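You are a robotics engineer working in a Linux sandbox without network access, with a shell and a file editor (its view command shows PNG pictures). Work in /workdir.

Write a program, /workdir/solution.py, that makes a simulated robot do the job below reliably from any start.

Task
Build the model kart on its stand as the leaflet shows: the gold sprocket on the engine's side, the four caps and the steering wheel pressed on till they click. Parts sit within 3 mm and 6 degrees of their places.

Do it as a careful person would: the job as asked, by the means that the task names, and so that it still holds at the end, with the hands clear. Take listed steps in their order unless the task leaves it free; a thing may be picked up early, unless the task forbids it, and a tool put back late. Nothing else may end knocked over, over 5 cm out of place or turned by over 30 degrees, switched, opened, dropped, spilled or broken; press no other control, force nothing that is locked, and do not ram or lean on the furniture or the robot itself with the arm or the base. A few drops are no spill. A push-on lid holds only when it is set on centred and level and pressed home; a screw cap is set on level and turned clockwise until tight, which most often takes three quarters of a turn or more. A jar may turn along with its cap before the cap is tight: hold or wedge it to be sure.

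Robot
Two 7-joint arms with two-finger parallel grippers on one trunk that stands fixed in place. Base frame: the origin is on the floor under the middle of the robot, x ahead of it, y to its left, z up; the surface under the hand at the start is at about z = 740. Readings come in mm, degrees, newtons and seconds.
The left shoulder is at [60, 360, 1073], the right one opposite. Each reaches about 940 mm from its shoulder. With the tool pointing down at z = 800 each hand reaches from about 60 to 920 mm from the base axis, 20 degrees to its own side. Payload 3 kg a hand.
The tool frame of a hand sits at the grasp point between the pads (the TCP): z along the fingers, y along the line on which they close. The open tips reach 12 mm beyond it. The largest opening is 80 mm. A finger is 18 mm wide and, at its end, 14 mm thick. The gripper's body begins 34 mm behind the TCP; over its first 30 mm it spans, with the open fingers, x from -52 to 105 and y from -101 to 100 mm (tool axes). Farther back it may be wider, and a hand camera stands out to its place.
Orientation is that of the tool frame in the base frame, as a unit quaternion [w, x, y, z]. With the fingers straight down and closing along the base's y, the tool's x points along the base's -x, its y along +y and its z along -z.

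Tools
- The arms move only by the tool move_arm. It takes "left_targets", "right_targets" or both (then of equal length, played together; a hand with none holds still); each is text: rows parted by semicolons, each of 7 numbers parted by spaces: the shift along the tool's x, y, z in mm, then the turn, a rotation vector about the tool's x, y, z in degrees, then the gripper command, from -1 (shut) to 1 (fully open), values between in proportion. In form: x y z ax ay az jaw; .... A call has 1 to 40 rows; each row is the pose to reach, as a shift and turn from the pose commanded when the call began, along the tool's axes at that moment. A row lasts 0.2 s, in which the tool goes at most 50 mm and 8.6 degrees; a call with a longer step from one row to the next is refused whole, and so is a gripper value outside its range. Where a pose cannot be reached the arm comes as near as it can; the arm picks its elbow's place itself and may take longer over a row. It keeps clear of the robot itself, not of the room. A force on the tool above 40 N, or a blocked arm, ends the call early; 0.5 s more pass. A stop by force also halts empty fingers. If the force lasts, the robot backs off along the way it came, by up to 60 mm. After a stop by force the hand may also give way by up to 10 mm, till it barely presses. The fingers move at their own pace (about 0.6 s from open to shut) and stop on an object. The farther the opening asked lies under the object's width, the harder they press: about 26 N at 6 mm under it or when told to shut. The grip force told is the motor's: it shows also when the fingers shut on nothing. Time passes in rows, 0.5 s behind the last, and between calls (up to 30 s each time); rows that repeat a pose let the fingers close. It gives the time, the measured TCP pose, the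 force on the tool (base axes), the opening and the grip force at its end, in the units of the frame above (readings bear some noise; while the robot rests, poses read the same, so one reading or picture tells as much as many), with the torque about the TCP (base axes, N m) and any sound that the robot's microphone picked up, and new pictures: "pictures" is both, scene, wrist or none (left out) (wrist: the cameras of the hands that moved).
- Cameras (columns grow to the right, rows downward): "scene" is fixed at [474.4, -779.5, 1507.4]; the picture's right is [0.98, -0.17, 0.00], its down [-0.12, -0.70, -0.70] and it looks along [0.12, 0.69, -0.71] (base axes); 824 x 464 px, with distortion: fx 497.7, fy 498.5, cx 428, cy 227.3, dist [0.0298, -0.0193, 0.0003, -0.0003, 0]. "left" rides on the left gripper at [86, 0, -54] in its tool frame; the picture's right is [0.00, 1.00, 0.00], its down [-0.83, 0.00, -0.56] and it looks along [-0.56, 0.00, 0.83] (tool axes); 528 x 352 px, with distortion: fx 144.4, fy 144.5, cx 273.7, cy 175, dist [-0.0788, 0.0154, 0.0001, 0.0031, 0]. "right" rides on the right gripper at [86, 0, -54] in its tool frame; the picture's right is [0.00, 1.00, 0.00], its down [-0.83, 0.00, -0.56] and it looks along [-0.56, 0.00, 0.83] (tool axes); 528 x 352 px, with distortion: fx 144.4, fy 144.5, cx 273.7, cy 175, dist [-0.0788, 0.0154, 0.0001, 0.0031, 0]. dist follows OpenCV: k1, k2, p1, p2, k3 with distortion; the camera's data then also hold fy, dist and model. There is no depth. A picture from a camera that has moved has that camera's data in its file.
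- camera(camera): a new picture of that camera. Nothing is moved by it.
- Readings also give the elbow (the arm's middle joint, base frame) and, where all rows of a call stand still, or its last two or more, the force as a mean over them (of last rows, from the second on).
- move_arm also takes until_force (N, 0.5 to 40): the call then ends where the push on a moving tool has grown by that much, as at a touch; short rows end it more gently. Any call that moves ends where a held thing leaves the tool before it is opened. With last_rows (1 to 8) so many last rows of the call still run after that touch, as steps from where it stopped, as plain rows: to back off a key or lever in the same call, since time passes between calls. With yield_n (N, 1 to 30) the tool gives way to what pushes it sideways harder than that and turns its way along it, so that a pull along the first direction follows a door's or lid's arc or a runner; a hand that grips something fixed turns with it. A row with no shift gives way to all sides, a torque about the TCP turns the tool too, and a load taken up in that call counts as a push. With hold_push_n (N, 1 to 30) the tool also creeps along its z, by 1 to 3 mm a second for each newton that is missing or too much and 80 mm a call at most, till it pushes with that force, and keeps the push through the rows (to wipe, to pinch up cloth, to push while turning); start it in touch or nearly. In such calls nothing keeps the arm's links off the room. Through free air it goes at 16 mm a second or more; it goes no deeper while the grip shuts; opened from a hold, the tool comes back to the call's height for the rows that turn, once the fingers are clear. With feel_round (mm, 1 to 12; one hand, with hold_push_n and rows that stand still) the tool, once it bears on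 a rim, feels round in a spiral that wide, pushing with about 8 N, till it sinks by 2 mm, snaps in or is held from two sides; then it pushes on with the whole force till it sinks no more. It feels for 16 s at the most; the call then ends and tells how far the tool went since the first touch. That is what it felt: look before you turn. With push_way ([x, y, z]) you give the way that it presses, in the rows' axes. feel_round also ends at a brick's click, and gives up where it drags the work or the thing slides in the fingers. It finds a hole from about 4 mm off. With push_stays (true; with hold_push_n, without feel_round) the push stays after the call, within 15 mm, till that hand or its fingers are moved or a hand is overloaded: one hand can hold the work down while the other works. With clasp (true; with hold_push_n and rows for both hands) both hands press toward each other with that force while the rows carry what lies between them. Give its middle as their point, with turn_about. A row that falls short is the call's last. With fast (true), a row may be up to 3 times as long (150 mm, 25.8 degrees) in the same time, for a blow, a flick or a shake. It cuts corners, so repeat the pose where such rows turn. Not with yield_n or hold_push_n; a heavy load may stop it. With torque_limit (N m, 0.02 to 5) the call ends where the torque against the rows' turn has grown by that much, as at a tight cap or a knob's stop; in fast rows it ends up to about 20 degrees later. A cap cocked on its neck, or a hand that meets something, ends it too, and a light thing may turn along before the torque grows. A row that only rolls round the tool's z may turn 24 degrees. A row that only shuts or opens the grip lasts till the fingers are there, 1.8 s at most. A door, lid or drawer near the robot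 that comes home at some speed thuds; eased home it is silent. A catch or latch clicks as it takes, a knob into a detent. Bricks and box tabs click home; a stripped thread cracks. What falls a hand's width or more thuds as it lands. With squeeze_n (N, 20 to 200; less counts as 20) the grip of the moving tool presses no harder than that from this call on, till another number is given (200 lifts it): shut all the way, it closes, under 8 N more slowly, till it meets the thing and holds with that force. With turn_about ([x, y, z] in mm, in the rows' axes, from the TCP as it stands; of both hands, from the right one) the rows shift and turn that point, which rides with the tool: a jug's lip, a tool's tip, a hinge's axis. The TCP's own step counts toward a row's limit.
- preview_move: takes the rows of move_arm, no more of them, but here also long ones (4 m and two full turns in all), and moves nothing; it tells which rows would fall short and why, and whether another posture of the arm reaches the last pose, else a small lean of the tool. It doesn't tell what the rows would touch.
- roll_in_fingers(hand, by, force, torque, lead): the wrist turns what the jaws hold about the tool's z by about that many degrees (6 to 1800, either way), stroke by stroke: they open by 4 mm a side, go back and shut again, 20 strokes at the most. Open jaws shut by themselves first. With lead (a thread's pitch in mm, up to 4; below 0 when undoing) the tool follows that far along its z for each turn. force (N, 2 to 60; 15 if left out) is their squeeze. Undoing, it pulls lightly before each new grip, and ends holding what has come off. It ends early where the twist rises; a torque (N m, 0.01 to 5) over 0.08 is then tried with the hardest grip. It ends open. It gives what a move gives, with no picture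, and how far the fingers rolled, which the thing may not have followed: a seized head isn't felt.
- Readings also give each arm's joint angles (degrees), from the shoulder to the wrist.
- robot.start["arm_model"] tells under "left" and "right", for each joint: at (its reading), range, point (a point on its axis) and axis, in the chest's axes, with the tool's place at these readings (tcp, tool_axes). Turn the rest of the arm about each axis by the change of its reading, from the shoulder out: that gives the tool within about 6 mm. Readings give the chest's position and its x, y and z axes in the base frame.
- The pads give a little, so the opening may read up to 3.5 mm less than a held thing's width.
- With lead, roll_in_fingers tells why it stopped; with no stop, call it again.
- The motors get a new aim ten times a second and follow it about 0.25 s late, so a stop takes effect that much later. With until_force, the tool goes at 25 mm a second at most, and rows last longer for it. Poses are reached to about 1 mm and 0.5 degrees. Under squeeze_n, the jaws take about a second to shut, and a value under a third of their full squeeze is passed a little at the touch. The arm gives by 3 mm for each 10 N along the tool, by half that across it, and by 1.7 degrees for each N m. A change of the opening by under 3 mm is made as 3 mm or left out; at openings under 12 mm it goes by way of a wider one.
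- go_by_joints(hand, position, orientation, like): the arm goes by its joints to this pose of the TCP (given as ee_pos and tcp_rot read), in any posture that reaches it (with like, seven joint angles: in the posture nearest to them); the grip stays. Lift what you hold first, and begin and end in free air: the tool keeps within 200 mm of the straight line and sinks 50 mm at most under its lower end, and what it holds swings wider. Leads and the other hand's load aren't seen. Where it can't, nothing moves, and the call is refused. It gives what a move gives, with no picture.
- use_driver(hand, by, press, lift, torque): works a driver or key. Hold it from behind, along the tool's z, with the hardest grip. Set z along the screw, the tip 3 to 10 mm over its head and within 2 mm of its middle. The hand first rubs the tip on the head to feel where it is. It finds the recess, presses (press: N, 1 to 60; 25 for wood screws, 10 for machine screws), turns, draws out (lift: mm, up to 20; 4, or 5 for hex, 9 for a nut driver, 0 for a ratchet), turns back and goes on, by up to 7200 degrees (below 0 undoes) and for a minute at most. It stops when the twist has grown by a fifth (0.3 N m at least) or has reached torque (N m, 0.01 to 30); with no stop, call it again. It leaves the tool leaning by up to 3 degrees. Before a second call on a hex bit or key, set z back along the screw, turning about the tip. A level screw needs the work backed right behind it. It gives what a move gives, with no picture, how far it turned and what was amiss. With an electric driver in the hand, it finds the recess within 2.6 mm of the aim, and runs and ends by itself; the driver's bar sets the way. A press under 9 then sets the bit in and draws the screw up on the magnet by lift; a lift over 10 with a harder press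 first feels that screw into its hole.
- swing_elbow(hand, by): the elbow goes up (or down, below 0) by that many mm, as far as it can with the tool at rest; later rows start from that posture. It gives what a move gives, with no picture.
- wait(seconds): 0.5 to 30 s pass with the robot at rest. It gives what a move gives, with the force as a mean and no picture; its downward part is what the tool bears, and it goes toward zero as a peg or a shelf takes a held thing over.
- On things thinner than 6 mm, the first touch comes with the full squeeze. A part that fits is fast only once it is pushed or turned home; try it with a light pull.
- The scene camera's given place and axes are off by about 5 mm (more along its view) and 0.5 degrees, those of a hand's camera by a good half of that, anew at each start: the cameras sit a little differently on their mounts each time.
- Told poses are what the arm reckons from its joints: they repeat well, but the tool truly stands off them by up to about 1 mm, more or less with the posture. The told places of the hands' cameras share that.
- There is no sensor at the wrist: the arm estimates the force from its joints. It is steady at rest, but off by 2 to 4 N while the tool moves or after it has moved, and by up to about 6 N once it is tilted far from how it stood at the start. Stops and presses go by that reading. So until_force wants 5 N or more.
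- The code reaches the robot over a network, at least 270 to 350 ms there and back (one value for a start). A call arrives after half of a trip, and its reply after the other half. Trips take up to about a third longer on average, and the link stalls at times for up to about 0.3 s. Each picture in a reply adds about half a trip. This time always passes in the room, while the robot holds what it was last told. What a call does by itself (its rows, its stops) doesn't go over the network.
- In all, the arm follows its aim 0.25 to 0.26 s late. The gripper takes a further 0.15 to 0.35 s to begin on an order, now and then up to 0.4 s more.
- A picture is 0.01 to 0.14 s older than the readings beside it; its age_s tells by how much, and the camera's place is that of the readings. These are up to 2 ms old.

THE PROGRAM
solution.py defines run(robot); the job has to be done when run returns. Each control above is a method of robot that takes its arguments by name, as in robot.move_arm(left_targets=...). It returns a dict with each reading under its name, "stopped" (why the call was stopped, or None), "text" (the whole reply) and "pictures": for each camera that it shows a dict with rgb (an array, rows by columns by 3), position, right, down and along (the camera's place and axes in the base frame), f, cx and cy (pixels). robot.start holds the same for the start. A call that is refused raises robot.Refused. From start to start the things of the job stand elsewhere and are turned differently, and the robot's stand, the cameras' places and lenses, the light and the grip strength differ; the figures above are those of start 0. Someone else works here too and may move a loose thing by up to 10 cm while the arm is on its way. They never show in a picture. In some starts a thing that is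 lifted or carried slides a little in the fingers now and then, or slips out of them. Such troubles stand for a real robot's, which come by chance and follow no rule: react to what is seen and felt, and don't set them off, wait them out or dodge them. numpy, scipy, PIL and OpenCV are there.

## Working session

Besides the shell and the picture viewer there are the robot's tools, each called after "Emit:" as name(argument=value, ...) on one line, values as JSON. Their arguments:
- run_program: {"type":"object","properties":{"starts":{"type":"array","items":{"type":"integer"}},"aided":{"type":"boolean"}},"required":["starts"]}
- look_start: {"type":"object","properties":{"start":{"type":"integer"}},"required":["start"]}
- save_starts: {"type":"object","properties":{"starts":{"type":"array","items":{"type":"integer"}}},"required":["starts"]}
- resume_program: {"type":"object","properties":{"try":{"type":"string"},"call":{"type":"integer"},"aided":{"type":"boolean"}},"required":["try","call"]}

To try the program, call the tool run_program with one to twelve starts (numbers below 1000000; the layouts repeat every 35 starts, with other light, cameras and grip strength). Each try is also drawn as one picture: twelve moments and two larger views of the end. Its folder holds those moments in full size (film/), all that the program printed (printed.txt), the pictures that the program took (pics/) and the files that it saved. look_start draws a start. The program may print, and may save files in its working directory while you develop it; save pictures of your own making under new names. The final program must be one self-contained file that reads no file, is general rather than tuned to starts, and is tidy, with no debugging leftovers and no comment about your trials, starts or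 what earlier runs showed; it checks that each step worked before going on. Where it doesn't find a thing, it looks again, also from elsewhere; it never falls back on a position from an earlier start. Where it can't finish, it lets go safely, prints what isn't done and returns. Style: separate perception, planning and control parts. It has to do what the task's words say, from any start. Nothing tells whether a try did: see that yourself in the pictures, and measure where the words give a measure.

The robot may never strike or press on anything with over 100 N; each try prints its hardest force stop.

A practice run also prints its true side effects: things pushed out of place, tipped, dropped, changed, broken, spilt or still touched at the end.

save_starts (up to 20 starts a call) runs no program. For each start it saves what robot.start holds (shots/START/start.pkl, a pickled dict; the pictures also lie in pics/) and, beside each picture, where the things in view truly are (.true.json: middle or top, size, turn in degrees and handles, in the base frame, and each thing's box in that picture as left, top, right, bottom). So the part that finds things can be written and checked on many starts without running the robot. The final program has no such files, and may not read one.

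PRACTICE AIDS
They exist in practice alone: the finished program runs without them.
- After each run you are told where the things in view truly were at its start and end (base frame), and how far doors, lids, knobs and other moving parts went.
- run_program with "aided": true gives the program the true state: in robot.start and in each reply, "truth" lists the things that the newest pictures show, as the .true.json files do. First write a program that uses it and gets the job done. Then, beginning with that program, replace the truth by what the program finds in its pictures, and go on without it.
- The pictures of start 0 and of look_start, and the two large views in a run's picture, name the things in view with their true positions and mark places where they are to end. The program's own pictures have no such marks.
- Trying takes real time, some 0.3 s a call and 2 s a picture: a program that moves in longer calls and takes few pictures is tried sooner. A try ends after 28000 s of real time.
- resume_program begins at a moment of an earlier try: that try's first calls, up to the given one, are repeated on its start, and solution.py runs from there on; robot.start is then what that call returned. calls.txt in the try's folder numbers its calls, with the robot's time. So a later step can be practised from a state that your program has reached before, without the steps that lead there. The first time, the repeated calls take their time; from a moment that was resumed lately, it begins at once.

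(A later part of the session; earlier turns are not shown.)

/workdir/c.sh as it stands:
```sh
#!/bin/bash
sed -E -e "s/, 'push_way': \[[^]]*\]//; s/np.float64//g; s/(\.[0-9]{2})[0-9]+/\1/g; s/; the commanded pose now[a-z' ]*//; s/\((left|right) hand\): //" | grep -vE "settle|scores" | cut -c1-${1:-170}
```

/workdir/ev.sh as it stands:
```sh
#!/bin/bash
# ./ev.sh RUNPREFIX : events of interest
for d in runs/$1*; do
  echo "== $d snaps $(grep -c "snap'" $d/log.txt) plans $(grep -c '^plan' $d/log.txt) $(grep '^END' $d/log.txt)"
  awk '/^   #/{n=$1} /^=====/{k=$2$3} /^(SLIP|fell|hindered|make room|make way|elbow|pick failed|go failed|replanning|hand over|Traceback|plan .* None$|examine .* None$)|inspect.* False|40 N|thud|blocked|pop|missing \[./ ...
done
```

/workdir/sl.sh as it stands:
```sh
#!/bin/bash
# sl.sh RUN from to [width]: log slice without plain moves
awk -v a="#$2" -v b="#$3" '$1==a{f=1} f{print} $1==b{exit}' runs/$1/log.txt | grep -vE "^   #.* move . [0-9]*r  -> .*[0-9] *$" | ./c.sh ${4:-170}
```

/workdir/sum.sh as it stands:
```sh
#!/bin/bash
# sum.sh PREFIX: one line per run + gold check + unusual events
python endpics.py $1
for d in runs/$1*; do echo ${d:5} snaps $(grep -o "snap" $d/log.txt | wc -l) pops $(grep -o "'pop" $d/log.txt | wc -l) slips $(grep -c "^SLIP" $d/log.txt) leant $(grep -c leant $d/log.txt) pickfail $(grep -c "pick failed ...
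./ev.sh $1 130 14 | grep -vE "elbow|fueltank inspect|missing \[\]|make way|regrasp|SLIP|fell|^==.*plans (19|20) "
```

Emit:
run_program(starts=[239,240,241,242,243,244,245,246,247], aided=true)

```text
start 239: the program ran to its end; ended at 1220 s after 638 calls; force stops 0; side effects: none; picture: runs/045_start239/film.png
truly, at the start (base frame, mm): kart rear axle middle [643.0, 185.0, 770.0], turned -90.0 degrees; kart front wheel middle [700.0, -235.0, 769.0], turned -90.0 degrees; side pod middle [412.0, -11.0, 751.0], turned 92.0 degrees; kart front wheel middle [626.0, -252.0, 768.0], turned -30.0 degrees; side pod middle [559.0, -334.0, 761.0], turned -150.0 degrees; kart seat middle [807.0, 57.0, 764.0], turned -175.0 degrees; kart engine middle [600.0, 316.0, 772.0], turned -84.0 degrees; kart radiator middle [431.0, 393.0, 775.0], turned -166.0 degrees; kart silencer middle [535.0, 365.0, 766.0], turned -97.0 degrees; steering column middle [635.0, -315.0, 776.0], turned -90.0 degrees; kart fuel tank middle [736.0, -163.0, 766.0], turned 115.0 degrees; number panel middle [674.0, -185.0, 777.0], turned -153.0 degrees; nose cone middle [538.0, -464.0, 757.0], turned -139.0 degrees; kart rear bumper middle [688.0, 386.0, 764.0], turned -95.0 degrees; axle cap middle [526.0, 250.0, 756.0], turned -88.0 degrees; kingpin cap middle [706.0, -276.0, 756.0], turned 148.0 degrees
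truly, at the end (base frame, mm): kart rear axle middle [596.0, 64.0, 781.0], turned -90.0 degrees; kart front wheel middle [534.0, -96.0, 779.0], turned 90.0 degrees; side pod middle [522.0, -13.0, 779.0], turned 90.0 degrees; kart front wheel middle [657.0, -97.0, 779.0], turned -91.0 degrees; side pod middle [669.0, -13.0, 779.0], turned -90.0 degrees; kart seat middle [595.0, 19.0, 797.0], turned -90.0 degrees; kart engine middle [556.0, 18.0, 790.0], turned -90.0 degrees; kart radiator middle [636.0, 18.0, 793.0], turned 90.0 degrees; kart silencer middle [596.0, 93.0, 784.0], turned -90.0 degrees; steering column middle [595.0, -37.0, 794.0], turned -91.0 degrees; kart fuel tank middle [595.0, -69.0, 784.0], turned -90.0 degrees; number panel middle [596.0, -103.0, 795.0], turned -90.0 degrees; nose cone middle [595.0, -141.0, 779.0], turned -90.0 degrees; kart rear bumper middle [595.0, 117.0, 782.0], turned -90.0 degrees; axle cap middle [641.0, 65.0, 792.0], turned 90.0 degrees; kingpin cap middle [643.0, -96.0, 793.0], turned -18.0 degrees
The kart is built.

start 240: the program ran to its end; ended at 1200 s after 594 calls; force stops 0; side effects: none; picture: runs/045_start240/film.png
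truly, at the start (base frame, mm): kart rear axle middle [793.0, 285.0, 770.0], turned -90.0 degrees; kart front wheel middle [718.0, -228.0, 768.0], turned 43.0 degrees; side pod middle [606.0, 168.0, 761.0], turned -90.0 degrees; kart front wheel middle [763.0, -135.0, 769.0], turned -90.0 degrees; side pod middle [605.0, -8.0, 761.0], turned -90.0 degrees; kart seat middle [902.0, 195.0, 779.0], turned -136.0 degrees; kart engine middle [744.0, 385.0, 772.0], turned -58.0 degrees; kart radiator middle [675.0, 345.0, 775.0], turned -144.0 degrees; kart silencer middle [600.0, 371.0, 766.0], turned -111.0 degrees; steering column middle [808.0, -189.0, 776.0], turned -92.0 degrees; kart fuel tank middle [877.0, -231.0, 766.0], turned -52.0 degrees; number panel middle [850.0, -82.0, 777.0], turned 45.0 degrees; nose cone middle [789.0, -389.0, 751.0], turned 92.0 degrees; kart rear bumper middle [802.0, 516.0, 761.0], turned -45.0 degrees; axle cap middle [702.0, 509.0, 753.0], turned 59.0 degrees; axle cap middle [601.0, 476.0, 756.0], turned -114.0 degrees
truly, at the end (base frame, mm): kart rear axle middle [745.0, 165.0, 781.0], turned -90.0 degrees; kart front wheel middle [684.0, 3.0, 779.0], turned 92.0 degrees; side pod middle [672.0, 87.0, 779.0], turned 90.0 degrees; kart front wheel middle [807.0, 4.0, 779.0], turned -90.0 degrees; side pod middle [819.0, 87.0, 779.0], turned -90.0 degrees; kart seat middle [745.0, 120.0, 797.0], turned -90.0 degrees; kart engine middle [705.0, 119.0, 790.0], turned -89.0 degrees; kart radiator middle [786.0, 117.0, 793.0], turned -89.0 degrees; kart silencer middle [745.0, 194.0, 784.0], turned -90.0 degrees; steering column middle [745.0, 63.0, 794.0], turned -90.0 degrees; kart fuel tank middle [745.0, 31.0, 784.0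], turned -89.0 degrees; number panel middle [746.0, -3.0, 795.0], turned -90.0 degrees; nose cone middle [745.0, -40.0, 779.0], turned -90.0 degrees; kart rear bumper middle [745.0, 218.0, 782.0], turned -90.0 degrees; axle cap middle [699.0, 165.0, 792.0], turned -90.0 degrees; kingpin cap middle [697.0, 4.0, 793.0], turned 82.0 degrees
The kart is built.

start 241: the program ran to its end; ended at 1065 s after 546 calls; force stops 0; side effects: none; picture: runs/045_start241/film.png
truly, at the start (base frame, mm): kart rear axle middle [643.0, 235.0, 770.0], turned -90.0 degrees; kart front wheel middle [693.0, -148.0, 768.0], turned -177.0 degrees; side pod middle [456.0, 118.0, 761.0], turned -90.0 degrees; kart front wheel middle [613.0, -185.0, 769.0], turned -90.0 degrees; side pod middle [455.0, -58.0, 761.0], turned -90.0 degrees; kart seat middle [711.0, 327.0, 779.0], turned -90.0 degrees; kart engine middle [633.0, 323.0, 772.0], turned -90.0 degrees; kart radiator middle [557.0, 409.0, 775.0], turned 137.0 degrees; kart silencer middle [412.0, 238.0, 756.0], turned 15.0 degrees; steering column middle [595.0, -229.0, 776.0], turned -178.0 degrees; kart fuel tank middle [736.0, -248.0, 766.0], turned 7.0 degrees; number panel middle [576.0, -280.0, 777.0], turned 11.0 degrees; nose cone middle [616.0, -390.0, 761.0], turned -151.0 degrees; kart rear bumper middle [696.0, 468.0, 761.0], turned 143.0 degrees; axle cap middle [424.0, 380.0, 754.0], turned 18.0 degrees; kingpin cap middle [634.0, -138.0, 756.0], turned 43.0 degrees
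truly, at the end (base frame, mm): kart rear axle middle [595.0, 114.0, 781.0], turned -90.0 degrees; kart front wheel middle [533.0, -47.0, 779.0], turned 90.0 degrees; side pod middle [521.0, 37.0, 779.0], turned 90.0 degrees; kart front wheel middle [656.0, -47.0, 779.0], turned -90.0 degrees; side pod middle [668.0, 36.0, 779.0], turned -90.0 degrees; kart seat middle [595.0, 70.0, 797.0], turned -90.0 degrees; kart engine middle [555.0, 69.0, 790.0], turned -90.0 degrees; kart radiator middle [635.0, 68.0, 793.0], turned -90.0 degrees; kart silencer middle [595.0, 144.0, 784.0], turned -90.0 degrees; steering column middle [595.0, 13.0, 794.0], turned -91.0 degrees; kart fuel tank middle [595.0, -20.0, 784.0], turned 89.0 degrees; number panel middle [595.0, -53.0, 795.0], turned -91.0 degrees; nose cone middle [595.0, -91.0, 779.0], turned -90.0 degrees; kart rear bumper middle [595.0, 167.0, 782.0], turned 90.0 degrees; axle cap middle [549.0, 115.0, 792.0], turned -90.0 degrees; kingpin cap middle [643.0, -47.0, 793.0], turned -136.0 degrees
The kart is built.

start 242: the program ran to its end; ended at 1196 s after 586 calls; force stops 0; side effects: none; picture: runs/045_start242/film.png
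truly, at the start (base frame, mm): kart rear axle middle [743.0, 135.0, 770.0], turned -90.0 degrees; kart front wheel middle [813.0, -210.0, 768.0], turned 67.0 degrees; side pod middle [556.0, 18.0, 761.0], turned -90.0 degrees; kart front wheel middle [713.0, -285.0, 769.0], turned -90.0 degrees; side pod middle [555.0, -158.0, 761.0], turned -90.0 degrees; kart seat middle [900.0, 215.0, 769.0], turned 175.0 degrees; kart engine middle [766.0, 224.0, 772.0], turned 176.0 degrees; kart radiator middle [580.0, 224.0, 775.0], turned -35.0 degrees; kart silencer middle [502.0, 236.0, 748.0], turned -41.0 degrees; steering column middle [733.0, -335.0, 776.0], turned 139.0 degrees; kart fuel tank middle [794.0, -376.0, 766.0], turned -102.0 degrees; number panel middle [643.0, -335.0, 777.0], turned -6.0 degrees; nose cone middle [625.0, -437.0, 761.0], turned 106.0 degrees; kart rear bumper middle [722.0, 338.0, 764.0], turned 55.0 degrees; axle cap middle [569.0, 322.0, 756.0], turned 132.0 degrees; kingpin cap middle [762.0, -183.0, 756.0], turned -161.0 degrees
truly, at the end (base frame, mm): kart rear axle middle [696.0, 15.0, 781.0], turned -90.0 degrees; kart front wheel middle [757.0, -147.0, 779.0], turned -90.0 degrees; side pod middle [622.0, -63.0, 779.0], turned 90.0 degrees; kart front wheel middle [634.0, -146.0, 779.0], turned 90.0 degrees; side pod middle [769.0, -63.0, 779.0], turned -90.0 degrees; kart seat middle [696.0, -30.0, 797.0], turned -89.0 degrees; kart engine middle [655.0, -31.0, 790.0], turned -90.0 degrees; kart radiator middle [737.0, -33.0, 793.0], turned -90.0 degrees; kart silencer middle [696.0, 44.0, 784.0], turned 91.0 degrees; steering column middle [695.0, -86.0, 794.0], turned -90.0 degrees; kart fuel tank middle [696.0, -119.0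, 784.0], turned 90.0 degrees; number panel middle [696.0, -153.0, 795.0], turned -91.0 degrees; nose cone middle [696.0, -191.0, 779.0], turned -90.0 degrees; kart rear bumper middle [696.0, 67.0, 782.0], turned -90.0 degrees; axle cap middle [649.0, 15.0, 792.0], turned -90.0 degrees; kingpin cap middle [647.0, -146.0, 793.0], turned -86.0 degrees
The kart is built.

start 243: the program ran to its end; ended at 1411 s after 673 calls; force stops 0; side effects: none; picture: runs/045_start243/film.png
truly, at the start (base frame, mm): kart rear axle middle [918.0, 123.0, 760.0], turned 1.0 degrees; kart front wheel middle [816.0, -118.0, 768.0], turned 94.0 degrees; side pod middle [556.0, 118.0, 761.0], turned -90.0 degrees; kart front wheel middle [713.0, -185.0, 769.0], turned -90.0 degrees; side pod middle [555.0, -58.0, 761.0], turned -90.0 degrees; kart seat middle [813.0, 306.0, 779.0], turned -168.0 degrees; kart engine middle [738.0, 297.0, 772.0], turned 116.0 degrees; kart radiator middle [514.0, 219.0, 765.0], turned 75.0 degrees; kart silencer middle [709.0, 476.0, 748.0], turned 67.0 degrees; steering column middle [714.0, -241.0, 776.0], turned 68.0 degrees; kart fuel tank middle [799.0, -276.0, 766.0], turned 13.0 degrees; number panel middle [681.0, -300.0, 777.0], turned -56.0 degrees; nose cone middle [665.0, -418.0, 752.0], turned -70.0 degrees; kart rear bumper middle [745.0, 415.0, 764.0], turned -90.0 degrees; axle cap middle [768.0, 466.0, 747.0], turned -165.0 degrees; kingpin cap middle [793.0, -216.0, 756.0], turned 179.0 degrees
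truly, at the end (base frame, mm): kart rear axle middle [696.0, 115.0, 781.0], turned 90.0 degrees; kart front wheel middle [634.0, -46.0, 779.0], turned 90.0 degrees; side pod middle [622.0, 37.0, 779.0], turned 90.0 degrees; kart front wheel middle [757.0, -47.0, 779.0], turned -90.0 degrees; side pod middle [769.0, 37.0, 779.0], turned -90.0 degrees; kart seat middle [696.0, 69.0, 797.0], turned -90.0 degrees; kart engine middle [656.0, 68.0, 790.0], turned -90.0 degrees; kart radiator middle [736.0, 68.0, 793.0], turned 90.0 degrees; kart silencer middle [696.0, 144.0, 784.0], turned -90.0 degrees; steering column middle [695.0, 13.0, 794.0], turned -91.0 degrees; kart fuel tank middle [695.0, -20.0, 784.0], turned 89.0 degrees; number panel middle [696.0, -53.0, 795.0], turned -90.0 degrees; nose cone middle [695.0, -91.0, 779.0], turned -90.0 degrees; kart rear bumper middle [696.0, 168.0, 782.0], turned 90.0 degrees; axle cap middle [650.0, 115.0, 792.0], turned -90.0 degrees; kingpin cap middle [647.0, -46.0, 793.0], turned 104.0 degrees
The kart is built.

start 244: the program ran to its end; ended at 1036 s after 546 calls; force stops 0; side effects: none; picture: runs/045_start244/film.png
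truly, at the start (base frame, mm): kart rear axle middle [879.0, 324.0, 766.0], turned -75.0 degrees; kart front wheel middle [833.0, -148.0, 768.0], turned 159.0 degrees; side pod middle [556.0, 118.0, 761.0], turned -90.0 degrees; kart front wheel middle [819.0, -208.0, 768.0], turned 80.0 degrees; side pod middle [555.0, -58.0, 761.0], turned -90.0 degrees; kart seat middle [913.0, 89.0, 764.0], turned -164.0 degrees; kart engine middle [722.0, 294.0, 772.0], turned -19.0 degrees; kart radiator middle [742.0, 238.0, 775.0], turned 137.0 degrees; kart silencer middle [639.0, 356.0, 766.0], turned 147.0 degrees; steering column middle [696.0, -234.0, 776.0], turned -117.0 degrees; kart fuel tank middle [750.0, -132.0, 766.0], turned 104.0 degrees; number panel middle [655.0, -264.0, 777.0], turned -90.0 degrees; nose cone middle [671.0, -371.0, 761.0], turned 15.0 degrees; kart rear bumper middle [831.0, 467.0, 754.0], turned 74.0 degrees; axle cap middle [597.0, 428.0, 756.0], turned -158.0 degrees; kingpin cap middle [601.0, -306.0, 756.0], turned -128.0 degrees
truly, at the end (base frame, mm): kart rear axle middle [695.0, 115.0, 781.0], turned -90.0 degrees; kart front wheel middle [633.0, -46.0, 779.0], turned 90.0 degrees; side pod middle [622.0, 37.0, 779.0], turned 90.0 degrees; kart front wheel middle [757.0, -46.0, 779.0], turned -90.0 degrees; side pod middle [768.0, 38.0, 779.0], turned -90.0 degrees; kart seat middle [695.0, 70.0, 797.0], turned -90.0 degrees; kart engine middle [655.0, 69.0, 790.0], turned -89.0 degrees; kart radiator middle [736.0, 68.0, 793.0], turned -90.0 degrees; kart silencer middle [695.0, 144.0, 784.0], turned -90.0 degrees; steering column middle [695.0, 14.0, 794.0], turned -90.0 degrees; kart fuel tank middle [695.0, -19.0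, 784.0], turned 90.0 degrees; number panel middle [695.0, -53.0, 795.0], turned -90.0 degrees; nose cone middle [696.0, -91.0, 779.0], turned -90.0 degrees; kart rear bumper middle [694.0, 168.0, 782.0], turned -91.0 degrees; axle cap middle [741.0, 115.0, 792.0], turned -90.0 degrees; kingpin cap middle [647.0, -46.0, 793.0], turned -53.0 degrees
The kart is built.

start 245: the program ran to its end; ended at 1202 s after 588 calls; force stops 0; side effects: none; picture: runs/045_start245/film.png
truly, at the start (base frame, mm): kart rear axle middle [743.0, 235.0, 770.0], turned -90.0 degrees; kart front wheel middle [829.0, -199.0, 768.0], turned 125.0 degrees; side pod middle [556.0, 118.0, 761.0], turned -90.0 degrees; kart front wheel middle [826.0, -88.0, 768.0], turned -103.0 degrees; side pod middle [555.0, -58.0, 761.0], turned -90.0 degrees; kart seat middle [848.0, 308.0, 779.0], turned -4.0 degrees; kart engine middle [732.0, 312.0, 772.0], turned -149.0 degrees; kart radiator middle [613.0, 359.0, 775.0], turned 28.0 degrees; kart silencer middle [659.0, 326.0, 766.0], turned 0.0 degrees; steering column middle [760.0, -245.0, 776.0], turned 88.0 degrees; kart fuel tank middle [811.0, -265.0, 766.0], turned -90.0 degrees; number panel middle [632.0, -301.0, 777.0], turned -146.0 degrees; nose cone middle [657.0, -405.0, 759.0], turned 27.0 degrees; kart rear bumper middle [745.0, 415.0, 764.0], turned -90.0 degrees; axle cap middle [521.0, 19.0, 753.0], turned 146.0 degrees; kingpin cap middle [724.0, -175.0, 756.0], turned 73.0 degrees
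truly, at the end (base frame, mm): kart rear axle middle [695.0, 115.0, 781.0], turned -90.0 degrees; kart front wheel middle [757.0, -47.0, 779.0], turned -93.0 degrees; side pod middle [622.0, 37.0, 779.0], turned 90.0 degrees; kart front wheel middle [634.0, -46.0, 779.0], turned -90.0 degrees; side pod middle [769.0, 37.0, 779.0], turned -90.0 degrees; kart seat middle [696.0, 70.0, 797.0], turned -90.0 degrees; kart engine middle [656.0, 69.0, 790.0], turned -90.0 degrees; kart radiator middle [736.0, 68.0, 793.0], turned 90.0 degrees; kart silencer middle [695.0, 144.0, 784.0], turned 91.0 degrees; steering column middle [695.0, 14.0, 794.0], turned -91.0 degrees; kart fuel tank middle [696.0, -19.0, 784.0], turned 90.0 degrees; number panel middle [695.0, -53.0, 795.0], turned -90.0 degrees; nose cone middle [695.0, -91.0, 779.0], turned -90.0 degrees; kart rear bumper middle [695.0, 168.0, 782.0], turned -90.0 degrees; axle cap middle [649.0, 115.0, 792.0], turned -91.0 degrees; kingpin cap middle [744.0, -46.0, 793.0], turned -107.0 degrees
The kart is built.

start 246: the program ran to its end; ended at 1083 s after 536 calls; force stops 0; side effects: none; picture: runs/045_start246/film.png
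truly, at the start (base frame, mm): kart rear axle middle [693.0, 285.0, 770.0], turned -90.0 degrees; kart front wheel middle [750.0, -135.0, 769.0], turned -90.0 degrees; side pod middle [465.0, 245.0, 753.0], turned -82.0 degrees; kart front wheel middle [663.0, -135.0, 769.0], turned -90.0 degrees; side pod middle [505.0, -8.0, 761.0], turned -90.0 degrees; kart seat middle [761.0, 377.0, 779.0], turned -90.0 degrees; kart engine middle [687.0, 397.0, 772.0], turned 100.0 degrees; kart radiator middle [571.0, 386.0, 775.0], turned 18.0 degrees; kart silencer middle [530.0, 530.0, 748.0], turned -123.0 degrees; steering column middle [653.0, -247.0, 776.0], turned -114.0 degrees; kart fuel tank middle [757.0, -193.0, 766.0], turned -96.0 degrees; number panel middle [614.0, -192.0, 777.0], turned 147.0 degrees; nose cone middle [754.0, -284.0, 761.0], turned -104.0 degrees; kart rear bumper middle [671.0, 522.0, 760.0], turned 58.0 degrees; axle cap middle [486.0, 385.0, 756.0], turned 30.0 degrees; kingpin cap middle [758.0, -13.0, 756.0], turned -43.0 degrees
truly, at the end (base frame, mm): kart rear axle middle [646.0, 164.0, 781.0], turned -90.0 degrees; kart front wheel middle [584.0, 3.0, 779.0], turned 90.0 degrees; side pod middle [572.0, 87.0, 779.0], turned 90.0 degrees; kart front wheel middle [707.0, 3.0, 779.0], turned -90.0 degrees; side pod middle [719.0, 86.0, 779.0], turned -90.0 degrees; kart seat middle [645.0, 120.0, 797.0], turned -90.0 degrees; kart engine middle [606.0, 118.0, 790.0], turned -90.0 degrees; kart radiator middle [686.0, 118.0, 793.0], turned -90.0 degrees; kart silencer middle [646.0, 193.0, 784.0], turned 90.0 degrees; steering column middle [646.0, 63.0, 794.0], turned -91.0 degrees; kart fuel tank middle [645.0, 30.0, 784.0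], turned -90.0 degrees; number panel middle [645.0, -3.0, 795.0], turned -90.0 degrees; nose cone middle [646.0, -41.0, 779.0], turned -90.0 degrees; kart rear bumper middle [646.0, 217.0, 782.0], turned -90.0 degrees; axle cap middle [600.0, 165.0, 792.0], turned -90.0 degrees; kingpin cap middle [597.0, 4.0, 793.0], turned 138.0 degrees
The kart is built.

start 247: the program ran to its end; ended at 1159 s after 556 calls; force stops 0; side effects: none; picture: runs/045_start247/film.png
truly, at the start (base frame, mm): kart rear axle middle [743.0, 235.0, 770.0], turned -90.0 degrees; kart front wheel middle [801.0, -143.0, 768.0], turned 14.0 degrees; side pod middle [516.0, 330.0, 753.0], turned -95.0 degrees; kart front wheel middle [743.0, -180.0, 768.0], turned 2.0 degrees; side pod middle [555.0, -58.0, 761.0], turned -90.0 degrees; kart seat middle [893.0, 304.0, 770.0], turned -168.0 degrees; kart engine middle [720.0, 323.0, 772.0], turned 12.0 degrees; kart radiator middle [812.0, 368.0, 775.0], turned -91.0 degrees; kart silencer middle [690.0, 479.0, 748.0], turned -104.0 degrees; steering column middle [700.0, -248.0, 776.0], turned -26.0 degrees; kart fuel tank middle [792.0, -285.0, 766.0], turned -137.0 degrees; number panel middle [820.0, -58.0, 777.0], turned 75.0 degrees; nose cone middle [683.0, -403.0, 758.0], turned 57.0 degrees; kart rear bumper middle [569.0, 458.0, 763.0], turned 7.0 degrees; axle cap middle [515.0, 166.0, 747.0], turned -132.0 degrees; kingpin cap middle [652.0, -307.0, 756.0], turned -147.0 degrees
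truly, at the end (base frame, mm): kart rear axle middle [695.0, 115.0, 781.0], turned -90.0 degrees; kart front wheel middle [633.0, -46.0, 779.0], turned 90.0 degrees; side pod middle [621.0, 37.0, 779.0], turned 90.0 degrees; kart front wheel middle [756.0, -46.0, 779.0], turned -91.0 degrees; side pod middle [768.0, 37.0, 779.0], turned -90.0 degrees; kart seat middle [695.0, 70.0, 797.0], turned -90.0 degrees; kart engine middle [654.0, 69.0, 790.0], turned -90.0 degrees; kart radiator middle [736.0, 68.0, 793.0], turned 90.0 degrees; kart silencer middle [694.0, 144.0, 784.0], turned 90.0 degrees; steering column middle [695.0, 14.0, 794.0], turned -89.0 degrees; kart fuel tank middle [695.0, -19.0, 784.0], turned -90.0 degrees; number panel middle [695.0, -53.0, 795.0], turned -90.0 degrees; nose cone middle [694.0, -91.0, 779.0], turned -90.0 degrees; kart rear bumper middle [694.0, 168.0, 782.0], turned -90.0 degrees; axle cap middle [649.0, 115.0, 792.0], turned 91.0 degrees; kingpin cap middle [743.0, -46.0, 793.0], turned -149.0 degrees
The kart is built.
```

```bash
cd /workdir; export OMP_NUM_THREADS=1 OPENBLAS_NUM_THREADS=1; ./sum.sh 045 | cut -c1-170; grep -n "^moved?" runs/045*/log.txt | cut -c1-220; echo guarded stops:; grep -h "until_force': 14" runs/045*/log.txt | grep -c .;  grep "until_force': 14" runs/045*/log.txt | grep TOUCH | cut -c1-190
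```

```text
gold pixels [engine side, radiator side] 239:[154   0] 240:[580   0] 241:[467   0] 242:[237   0] 243:[413   0] 244:[625   0] 245:[448   0] 246:[294   0] 247:[375   0]
045_start239 snaps 5 pops 0 slips 0 leant 0 pickfail 0 plans 20 40N 0
045_start240 snaps 5 pops 0 slips 0 leant 0 pickfail 1 plans 20 40N 0
045_start241 snaps 5 pops 0 slips 0 leant 0 pickfail 0 plans 20 40N 0
045_start242 snaps 5 pops 0 slips 0 leant 0 pickfail 0 plans 21 40N 0
045_start243 snaps 5 pops 0 slips 2 leant 0 pickfail 0 plans 24 40N 0
045_start244 snaps 5 pops 0 slips 0 leant 0 pickfail 0 plans 20 40N 0
045_start245 snaps 5 pops 0 slips 3 leant 0 pickfail 0 plans 22 40N 0
045_start246 snaps 5 pops 0 slips 0 leant 0 pickfail 0 plans 20 40N 0
045_start247 snaps 5 pops 0 slips 0 leant 0 pickfail 0 plans 20 40N 0
#339 fueltank examine fuel tank None
#342 fueltank go failed left (129.33, 0.43) [  87.3  -19.6 -100.3  144.9  -33.9   36.5   15. ]
#249 kingpincap pick failed 14.5 15.07
== runs/045_start242 snaps 5 plans 21 END real 787 cpu 120
#90 rearaxle inspect rear axle 1 [0.1 -0.7 3.7 | -3.8 -1.8 -0.3] 0.89 False
#95 rearaxle inspect rear axle 2 [0.7 -2.2 3.9 | -3.6 1.5 -0.1] 1.11 False
== runs/045_start243 snaps 5 plans 24 END real 921 cpu 167
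#142 axlecap make room silencer
== runs/045_start245 snaps 5 plans 22 END real 792 cpu 111
runs/045_start242/log.txt:220:moved? kingpin cap at 710.8 -222.5 755.6 yaw 89 tilt 0 -> 0.12 at 709.4 -223.1 755.2 yaw 68 tilt 0
runs/045_start242/log.txt:358:moved? side pod at 555.2 18.7 761.0 yaw -90 tilt 0 TRUE e pod [ 0.8 -0.7  0. ] yaw -90.0 tilt 0 -> 0.1 at 671.9 -115.3 761.3 yaw 106 tilt 51
runs/045_start243/log.txt:587:moved? nose cone at 665.6 -418.2 751.6 yaw -70 tilt 36 TRUE  cone [-0.6  0.2  0.4] yaw -71.0 tilt 33 -> -0.29 at 696.1 -399.7 759.8 yaw 60 tilt 3
runs/045_start244/log.txt:813:moved? side pod at 555.5 117.8 761.1 yaw -90 tilt 0 TRUE e pod [ 0.5  0.2 -0.1] yaw -90.0 tilt 0 -> -0.43 at 626.3 -17.7 800.6 yaw -178 tilt 89
runs/045_start245/log.txt:454:moved? silencer at 659.2 325.3 766.7 yaw 0 tilt 0 TRUE encer [-0.2  0.7 -0.7] yaw 0.0 tilt 0 -> -0.04 at 741.6 391.8 767.1 yaw -164 tilt 0
runs/045_start245/log.txt:801:moved? side pod at 555.8 117.5 762.0 yaw -90 tilt 0 TRUE e pod [ 0.2  0.5 -1. ] yaw -90.0 tilt 0 -> -0.29 at 550.9 131.1 762.3 yaw 89 tilt 0 TRUE e pod [  5.1 -13.1  -1.3] yaw -90.0 tilt 0
runs/045_start245/log.txt:845:moved? side pod at 556.0 -58.5 761.8 yaw -90 tilt 0 TRUE e pod [-0.   0.5 -0.8] yaw -90.0 tilt 0 -> -0.63 at 451.3 -149.6 790.6 yaw 11 tilt 86
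guarded stops:
546
runs/045_start240/log.txt:   #249 t500 move r 6r {'until_force': 14.0} -> [835.8, -150.2, 764.1] F[-4.0, -1.3, -6.2] w14.5 row 4 (right hand): TOUCH; the commanded pose now lies on the row's
```

```bash
cd /workdir && ./sl.sh 045_start240 236 275 200 | head -40; ./sl.sh 045_start239 330 352 150 | head -20
```

```text
== checkpoint 237 fitted 6 real 342 cpu 50 MB 442
===== kingpin cap
   #240 pic r
   #242 t487 move r 4r {'until_force': 14.0} -> [820.0, -87.2, 827.6] F[1.0, 1.8, -2.0] w79.5  
   #243 pic r
examine kingpin cap (1.44, array([0.5, 0.6]), 'at 838.0 -150.1 756.1 yaw 135 tilt 0 TRUE n cap [-1.   0.1 -0.1] yaw -174.0 tilt 0')
plan kingpin cap ('right', True, False, 2.7, 15.07, 29.07, 26.07, '[837.8 -151.0 765.2 | -102.5 132.6 13.5]', '[0.0 0.9 15.3 | 119.3 119.3 -15.7]')
   #245 t494 move r 11r {'until_force': 14.0} -> [837.2, -150.4, 789.9] F[0.0, 0.6, -0.4] w29.3  
   #246 pic r
confirm [0.1 -0.4 -0.0 | 0.1 -0.1 -0.0] 0.5 [0.1 -0.1 0.1 | 0.0 -0.0 0.0] 0.55 at 838.0 -150.0 756.1 yaw 165 tilt 0 TRUE n cap [-1.  -0.  -0.1] yaw -174.0 tilt 0
   #247 t497 move r 8r {'until_force': 7.0} -> [836.9, -150.9, 764.4] F[0.1, 0.0, 1.1] w29.3  
reach True [0.1 0.1 -0.0 | 0.1 -0.3 0.2]
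grip 14.5 15.07
   #249 t500 move r 6r {'until_force': 14.0} -> [835.8, -150.2, 764.1] F[-4.0, -1.3, -6.2] w14.5 row 4 TOUCH
pick failed 14.5 15.07
   #253 t510 move r 5r {'until_force': 14.0} -> [802.9, -209.8, 825.1] F[-0.3, 0.7, -0.9] w80.0  
   #254 pic r
   #256 t514 move r 4r {'until_force': 14.0} -> [802.7, -90.3, 825.0] F[-0.4, 0.5, -1.4] w80.0  
   #257 pic r
examine kingpin cap (1.41, array([1. , 1.4]), 'at 837.0 -150.0 756.1 yaw -1 tilt 0 TRUE n cap [-1.  -1.  -0.1] yaw -175.0 tilt 0')
plan kingpin cap ('right', True, False, 3.9, 15.07, 29.07, 26.07, '[837.0 -150.5 765.3 | -124.7 -122.2 -8.2]', '[0.0 0.4 15.4 | 123.4 -123.4 8.1]')
   #259 t527 move r 12r {'until_force': 14.0} -> [836.5, -149.9, 790.1] F[0.1, 1.8, 0.7] w29.3  
   #260 pic r
confirm [-0.1 0.1 0.0 | 0.2 0.2 -0.0] 0.59 [-0.0 0.0 -0.0 | -0.0 -0.0 -0.0] 0.64 at 837.1 -150.1 756.1 yaw 179 tilt 0 TRUE n cap [-1.1 -0.9 -0.1] yaw -175.0 tilt 0
   #261 t530 move r 8r {'until_force': 7.0} -> [835.9, -150.4, 764.6] F[-0.5, 1.3, -0.8] w29.3  
reach True [0.2 -0.5 -0.1 | -0.0 0.0 0.0]
grip 14.2 15.07
   #263 t534 move r 5r {'until_force': 14.0} -> [835.9, -150.3, 779.7] F[0.0, 0.0, -1.6] w14.2  
   #265 pic r
in hand [0.0 -0.1 -2.2 | 0.1 -1.8 0.0] 1.14 at 837.1 -151.1 803.9 yaw 179 tilt 2 TRUE n cap [-1.1  0.1  0.1] yaw -175.0 tilt 0
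   #267 pic r
in hand [0.2 -0.0 -0.1 | 0.0 -0.0 0.0] 1.06 at 695.2 3.4 824.1 yaw 75 tilt 0 TRUE n cap [-1.2  0.6 -0.1] yaw 81.0 tilt 1
   #268 t546 move r 7r {'until_force': 10.5} -> [695.3, 4.0, 809.4] F[1.7, 0.2, 0.0] w14.2  
   #269 pic r
in hand [0.2 -0.0 -0.2 | 0.0 -0.1 0.0] 1.16 at 696.4 3.7 803.2 yaw 75 tilt 0 TRUE n cap [-1.4  0.3 -0.2] yaw 81.0 tilt 1
chassis [0.7 1.5 0.4 | 0.0 -0.1 0.2] 0.6 3533
aim [-0.1 1.7 11.5 | -0.1 0.1 -0.1]
   #270 t548 move r 2r {'until_force': 7.0} -> [697.1, 4.8, 808.3] F[0.5, -0.8, -0.5] w14.2  
   #271 t550 move r 2r {'until_force': 7.0} -> [696.7, 2.7, 808.2] F[1.3, -0.4, -0.8] w14.2  
   #272 t553 move r 17r {'until_force': 7.0} -> [697.8, 2.9, 800.6] F[-0.1, 0.3, -0.6] w14.2 row 14 TOUCH
   #331 pic r
   #333 pic r
examine fuel tank (0.74, array([149.9, 150.9]), 'at 885.5 -160.3 754.9 yaw -175 tilt 144')
   #335 t653 move r 4r {'until_force': 14.0} -> [833.1, -104.6, 817.7] F[0.7, -0.1, -1.3] w79.9  
   #336 pic r
   #338 t657 move r 5r {'until_force': 14.0} -> [834.4, -222.9, 810.7] F[-0.2, 1.0, -1.5] w79.9  
   #339 pic r
examine fuel tank None
   #342 pic l
go failed left (129.33, 0.43) [  87.3  -19.6 -100.3  144.9  -33.9   36.5   15. ]
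   #344 t676 go_b l 1r {'hand': 'left'} -> [505.8, 305.0, 1019.9] F[0.0, 2.1, -0.6] w79.8  
   #346 pic l
   #348 pic l
   #350 pic l
   #352 pic l
```

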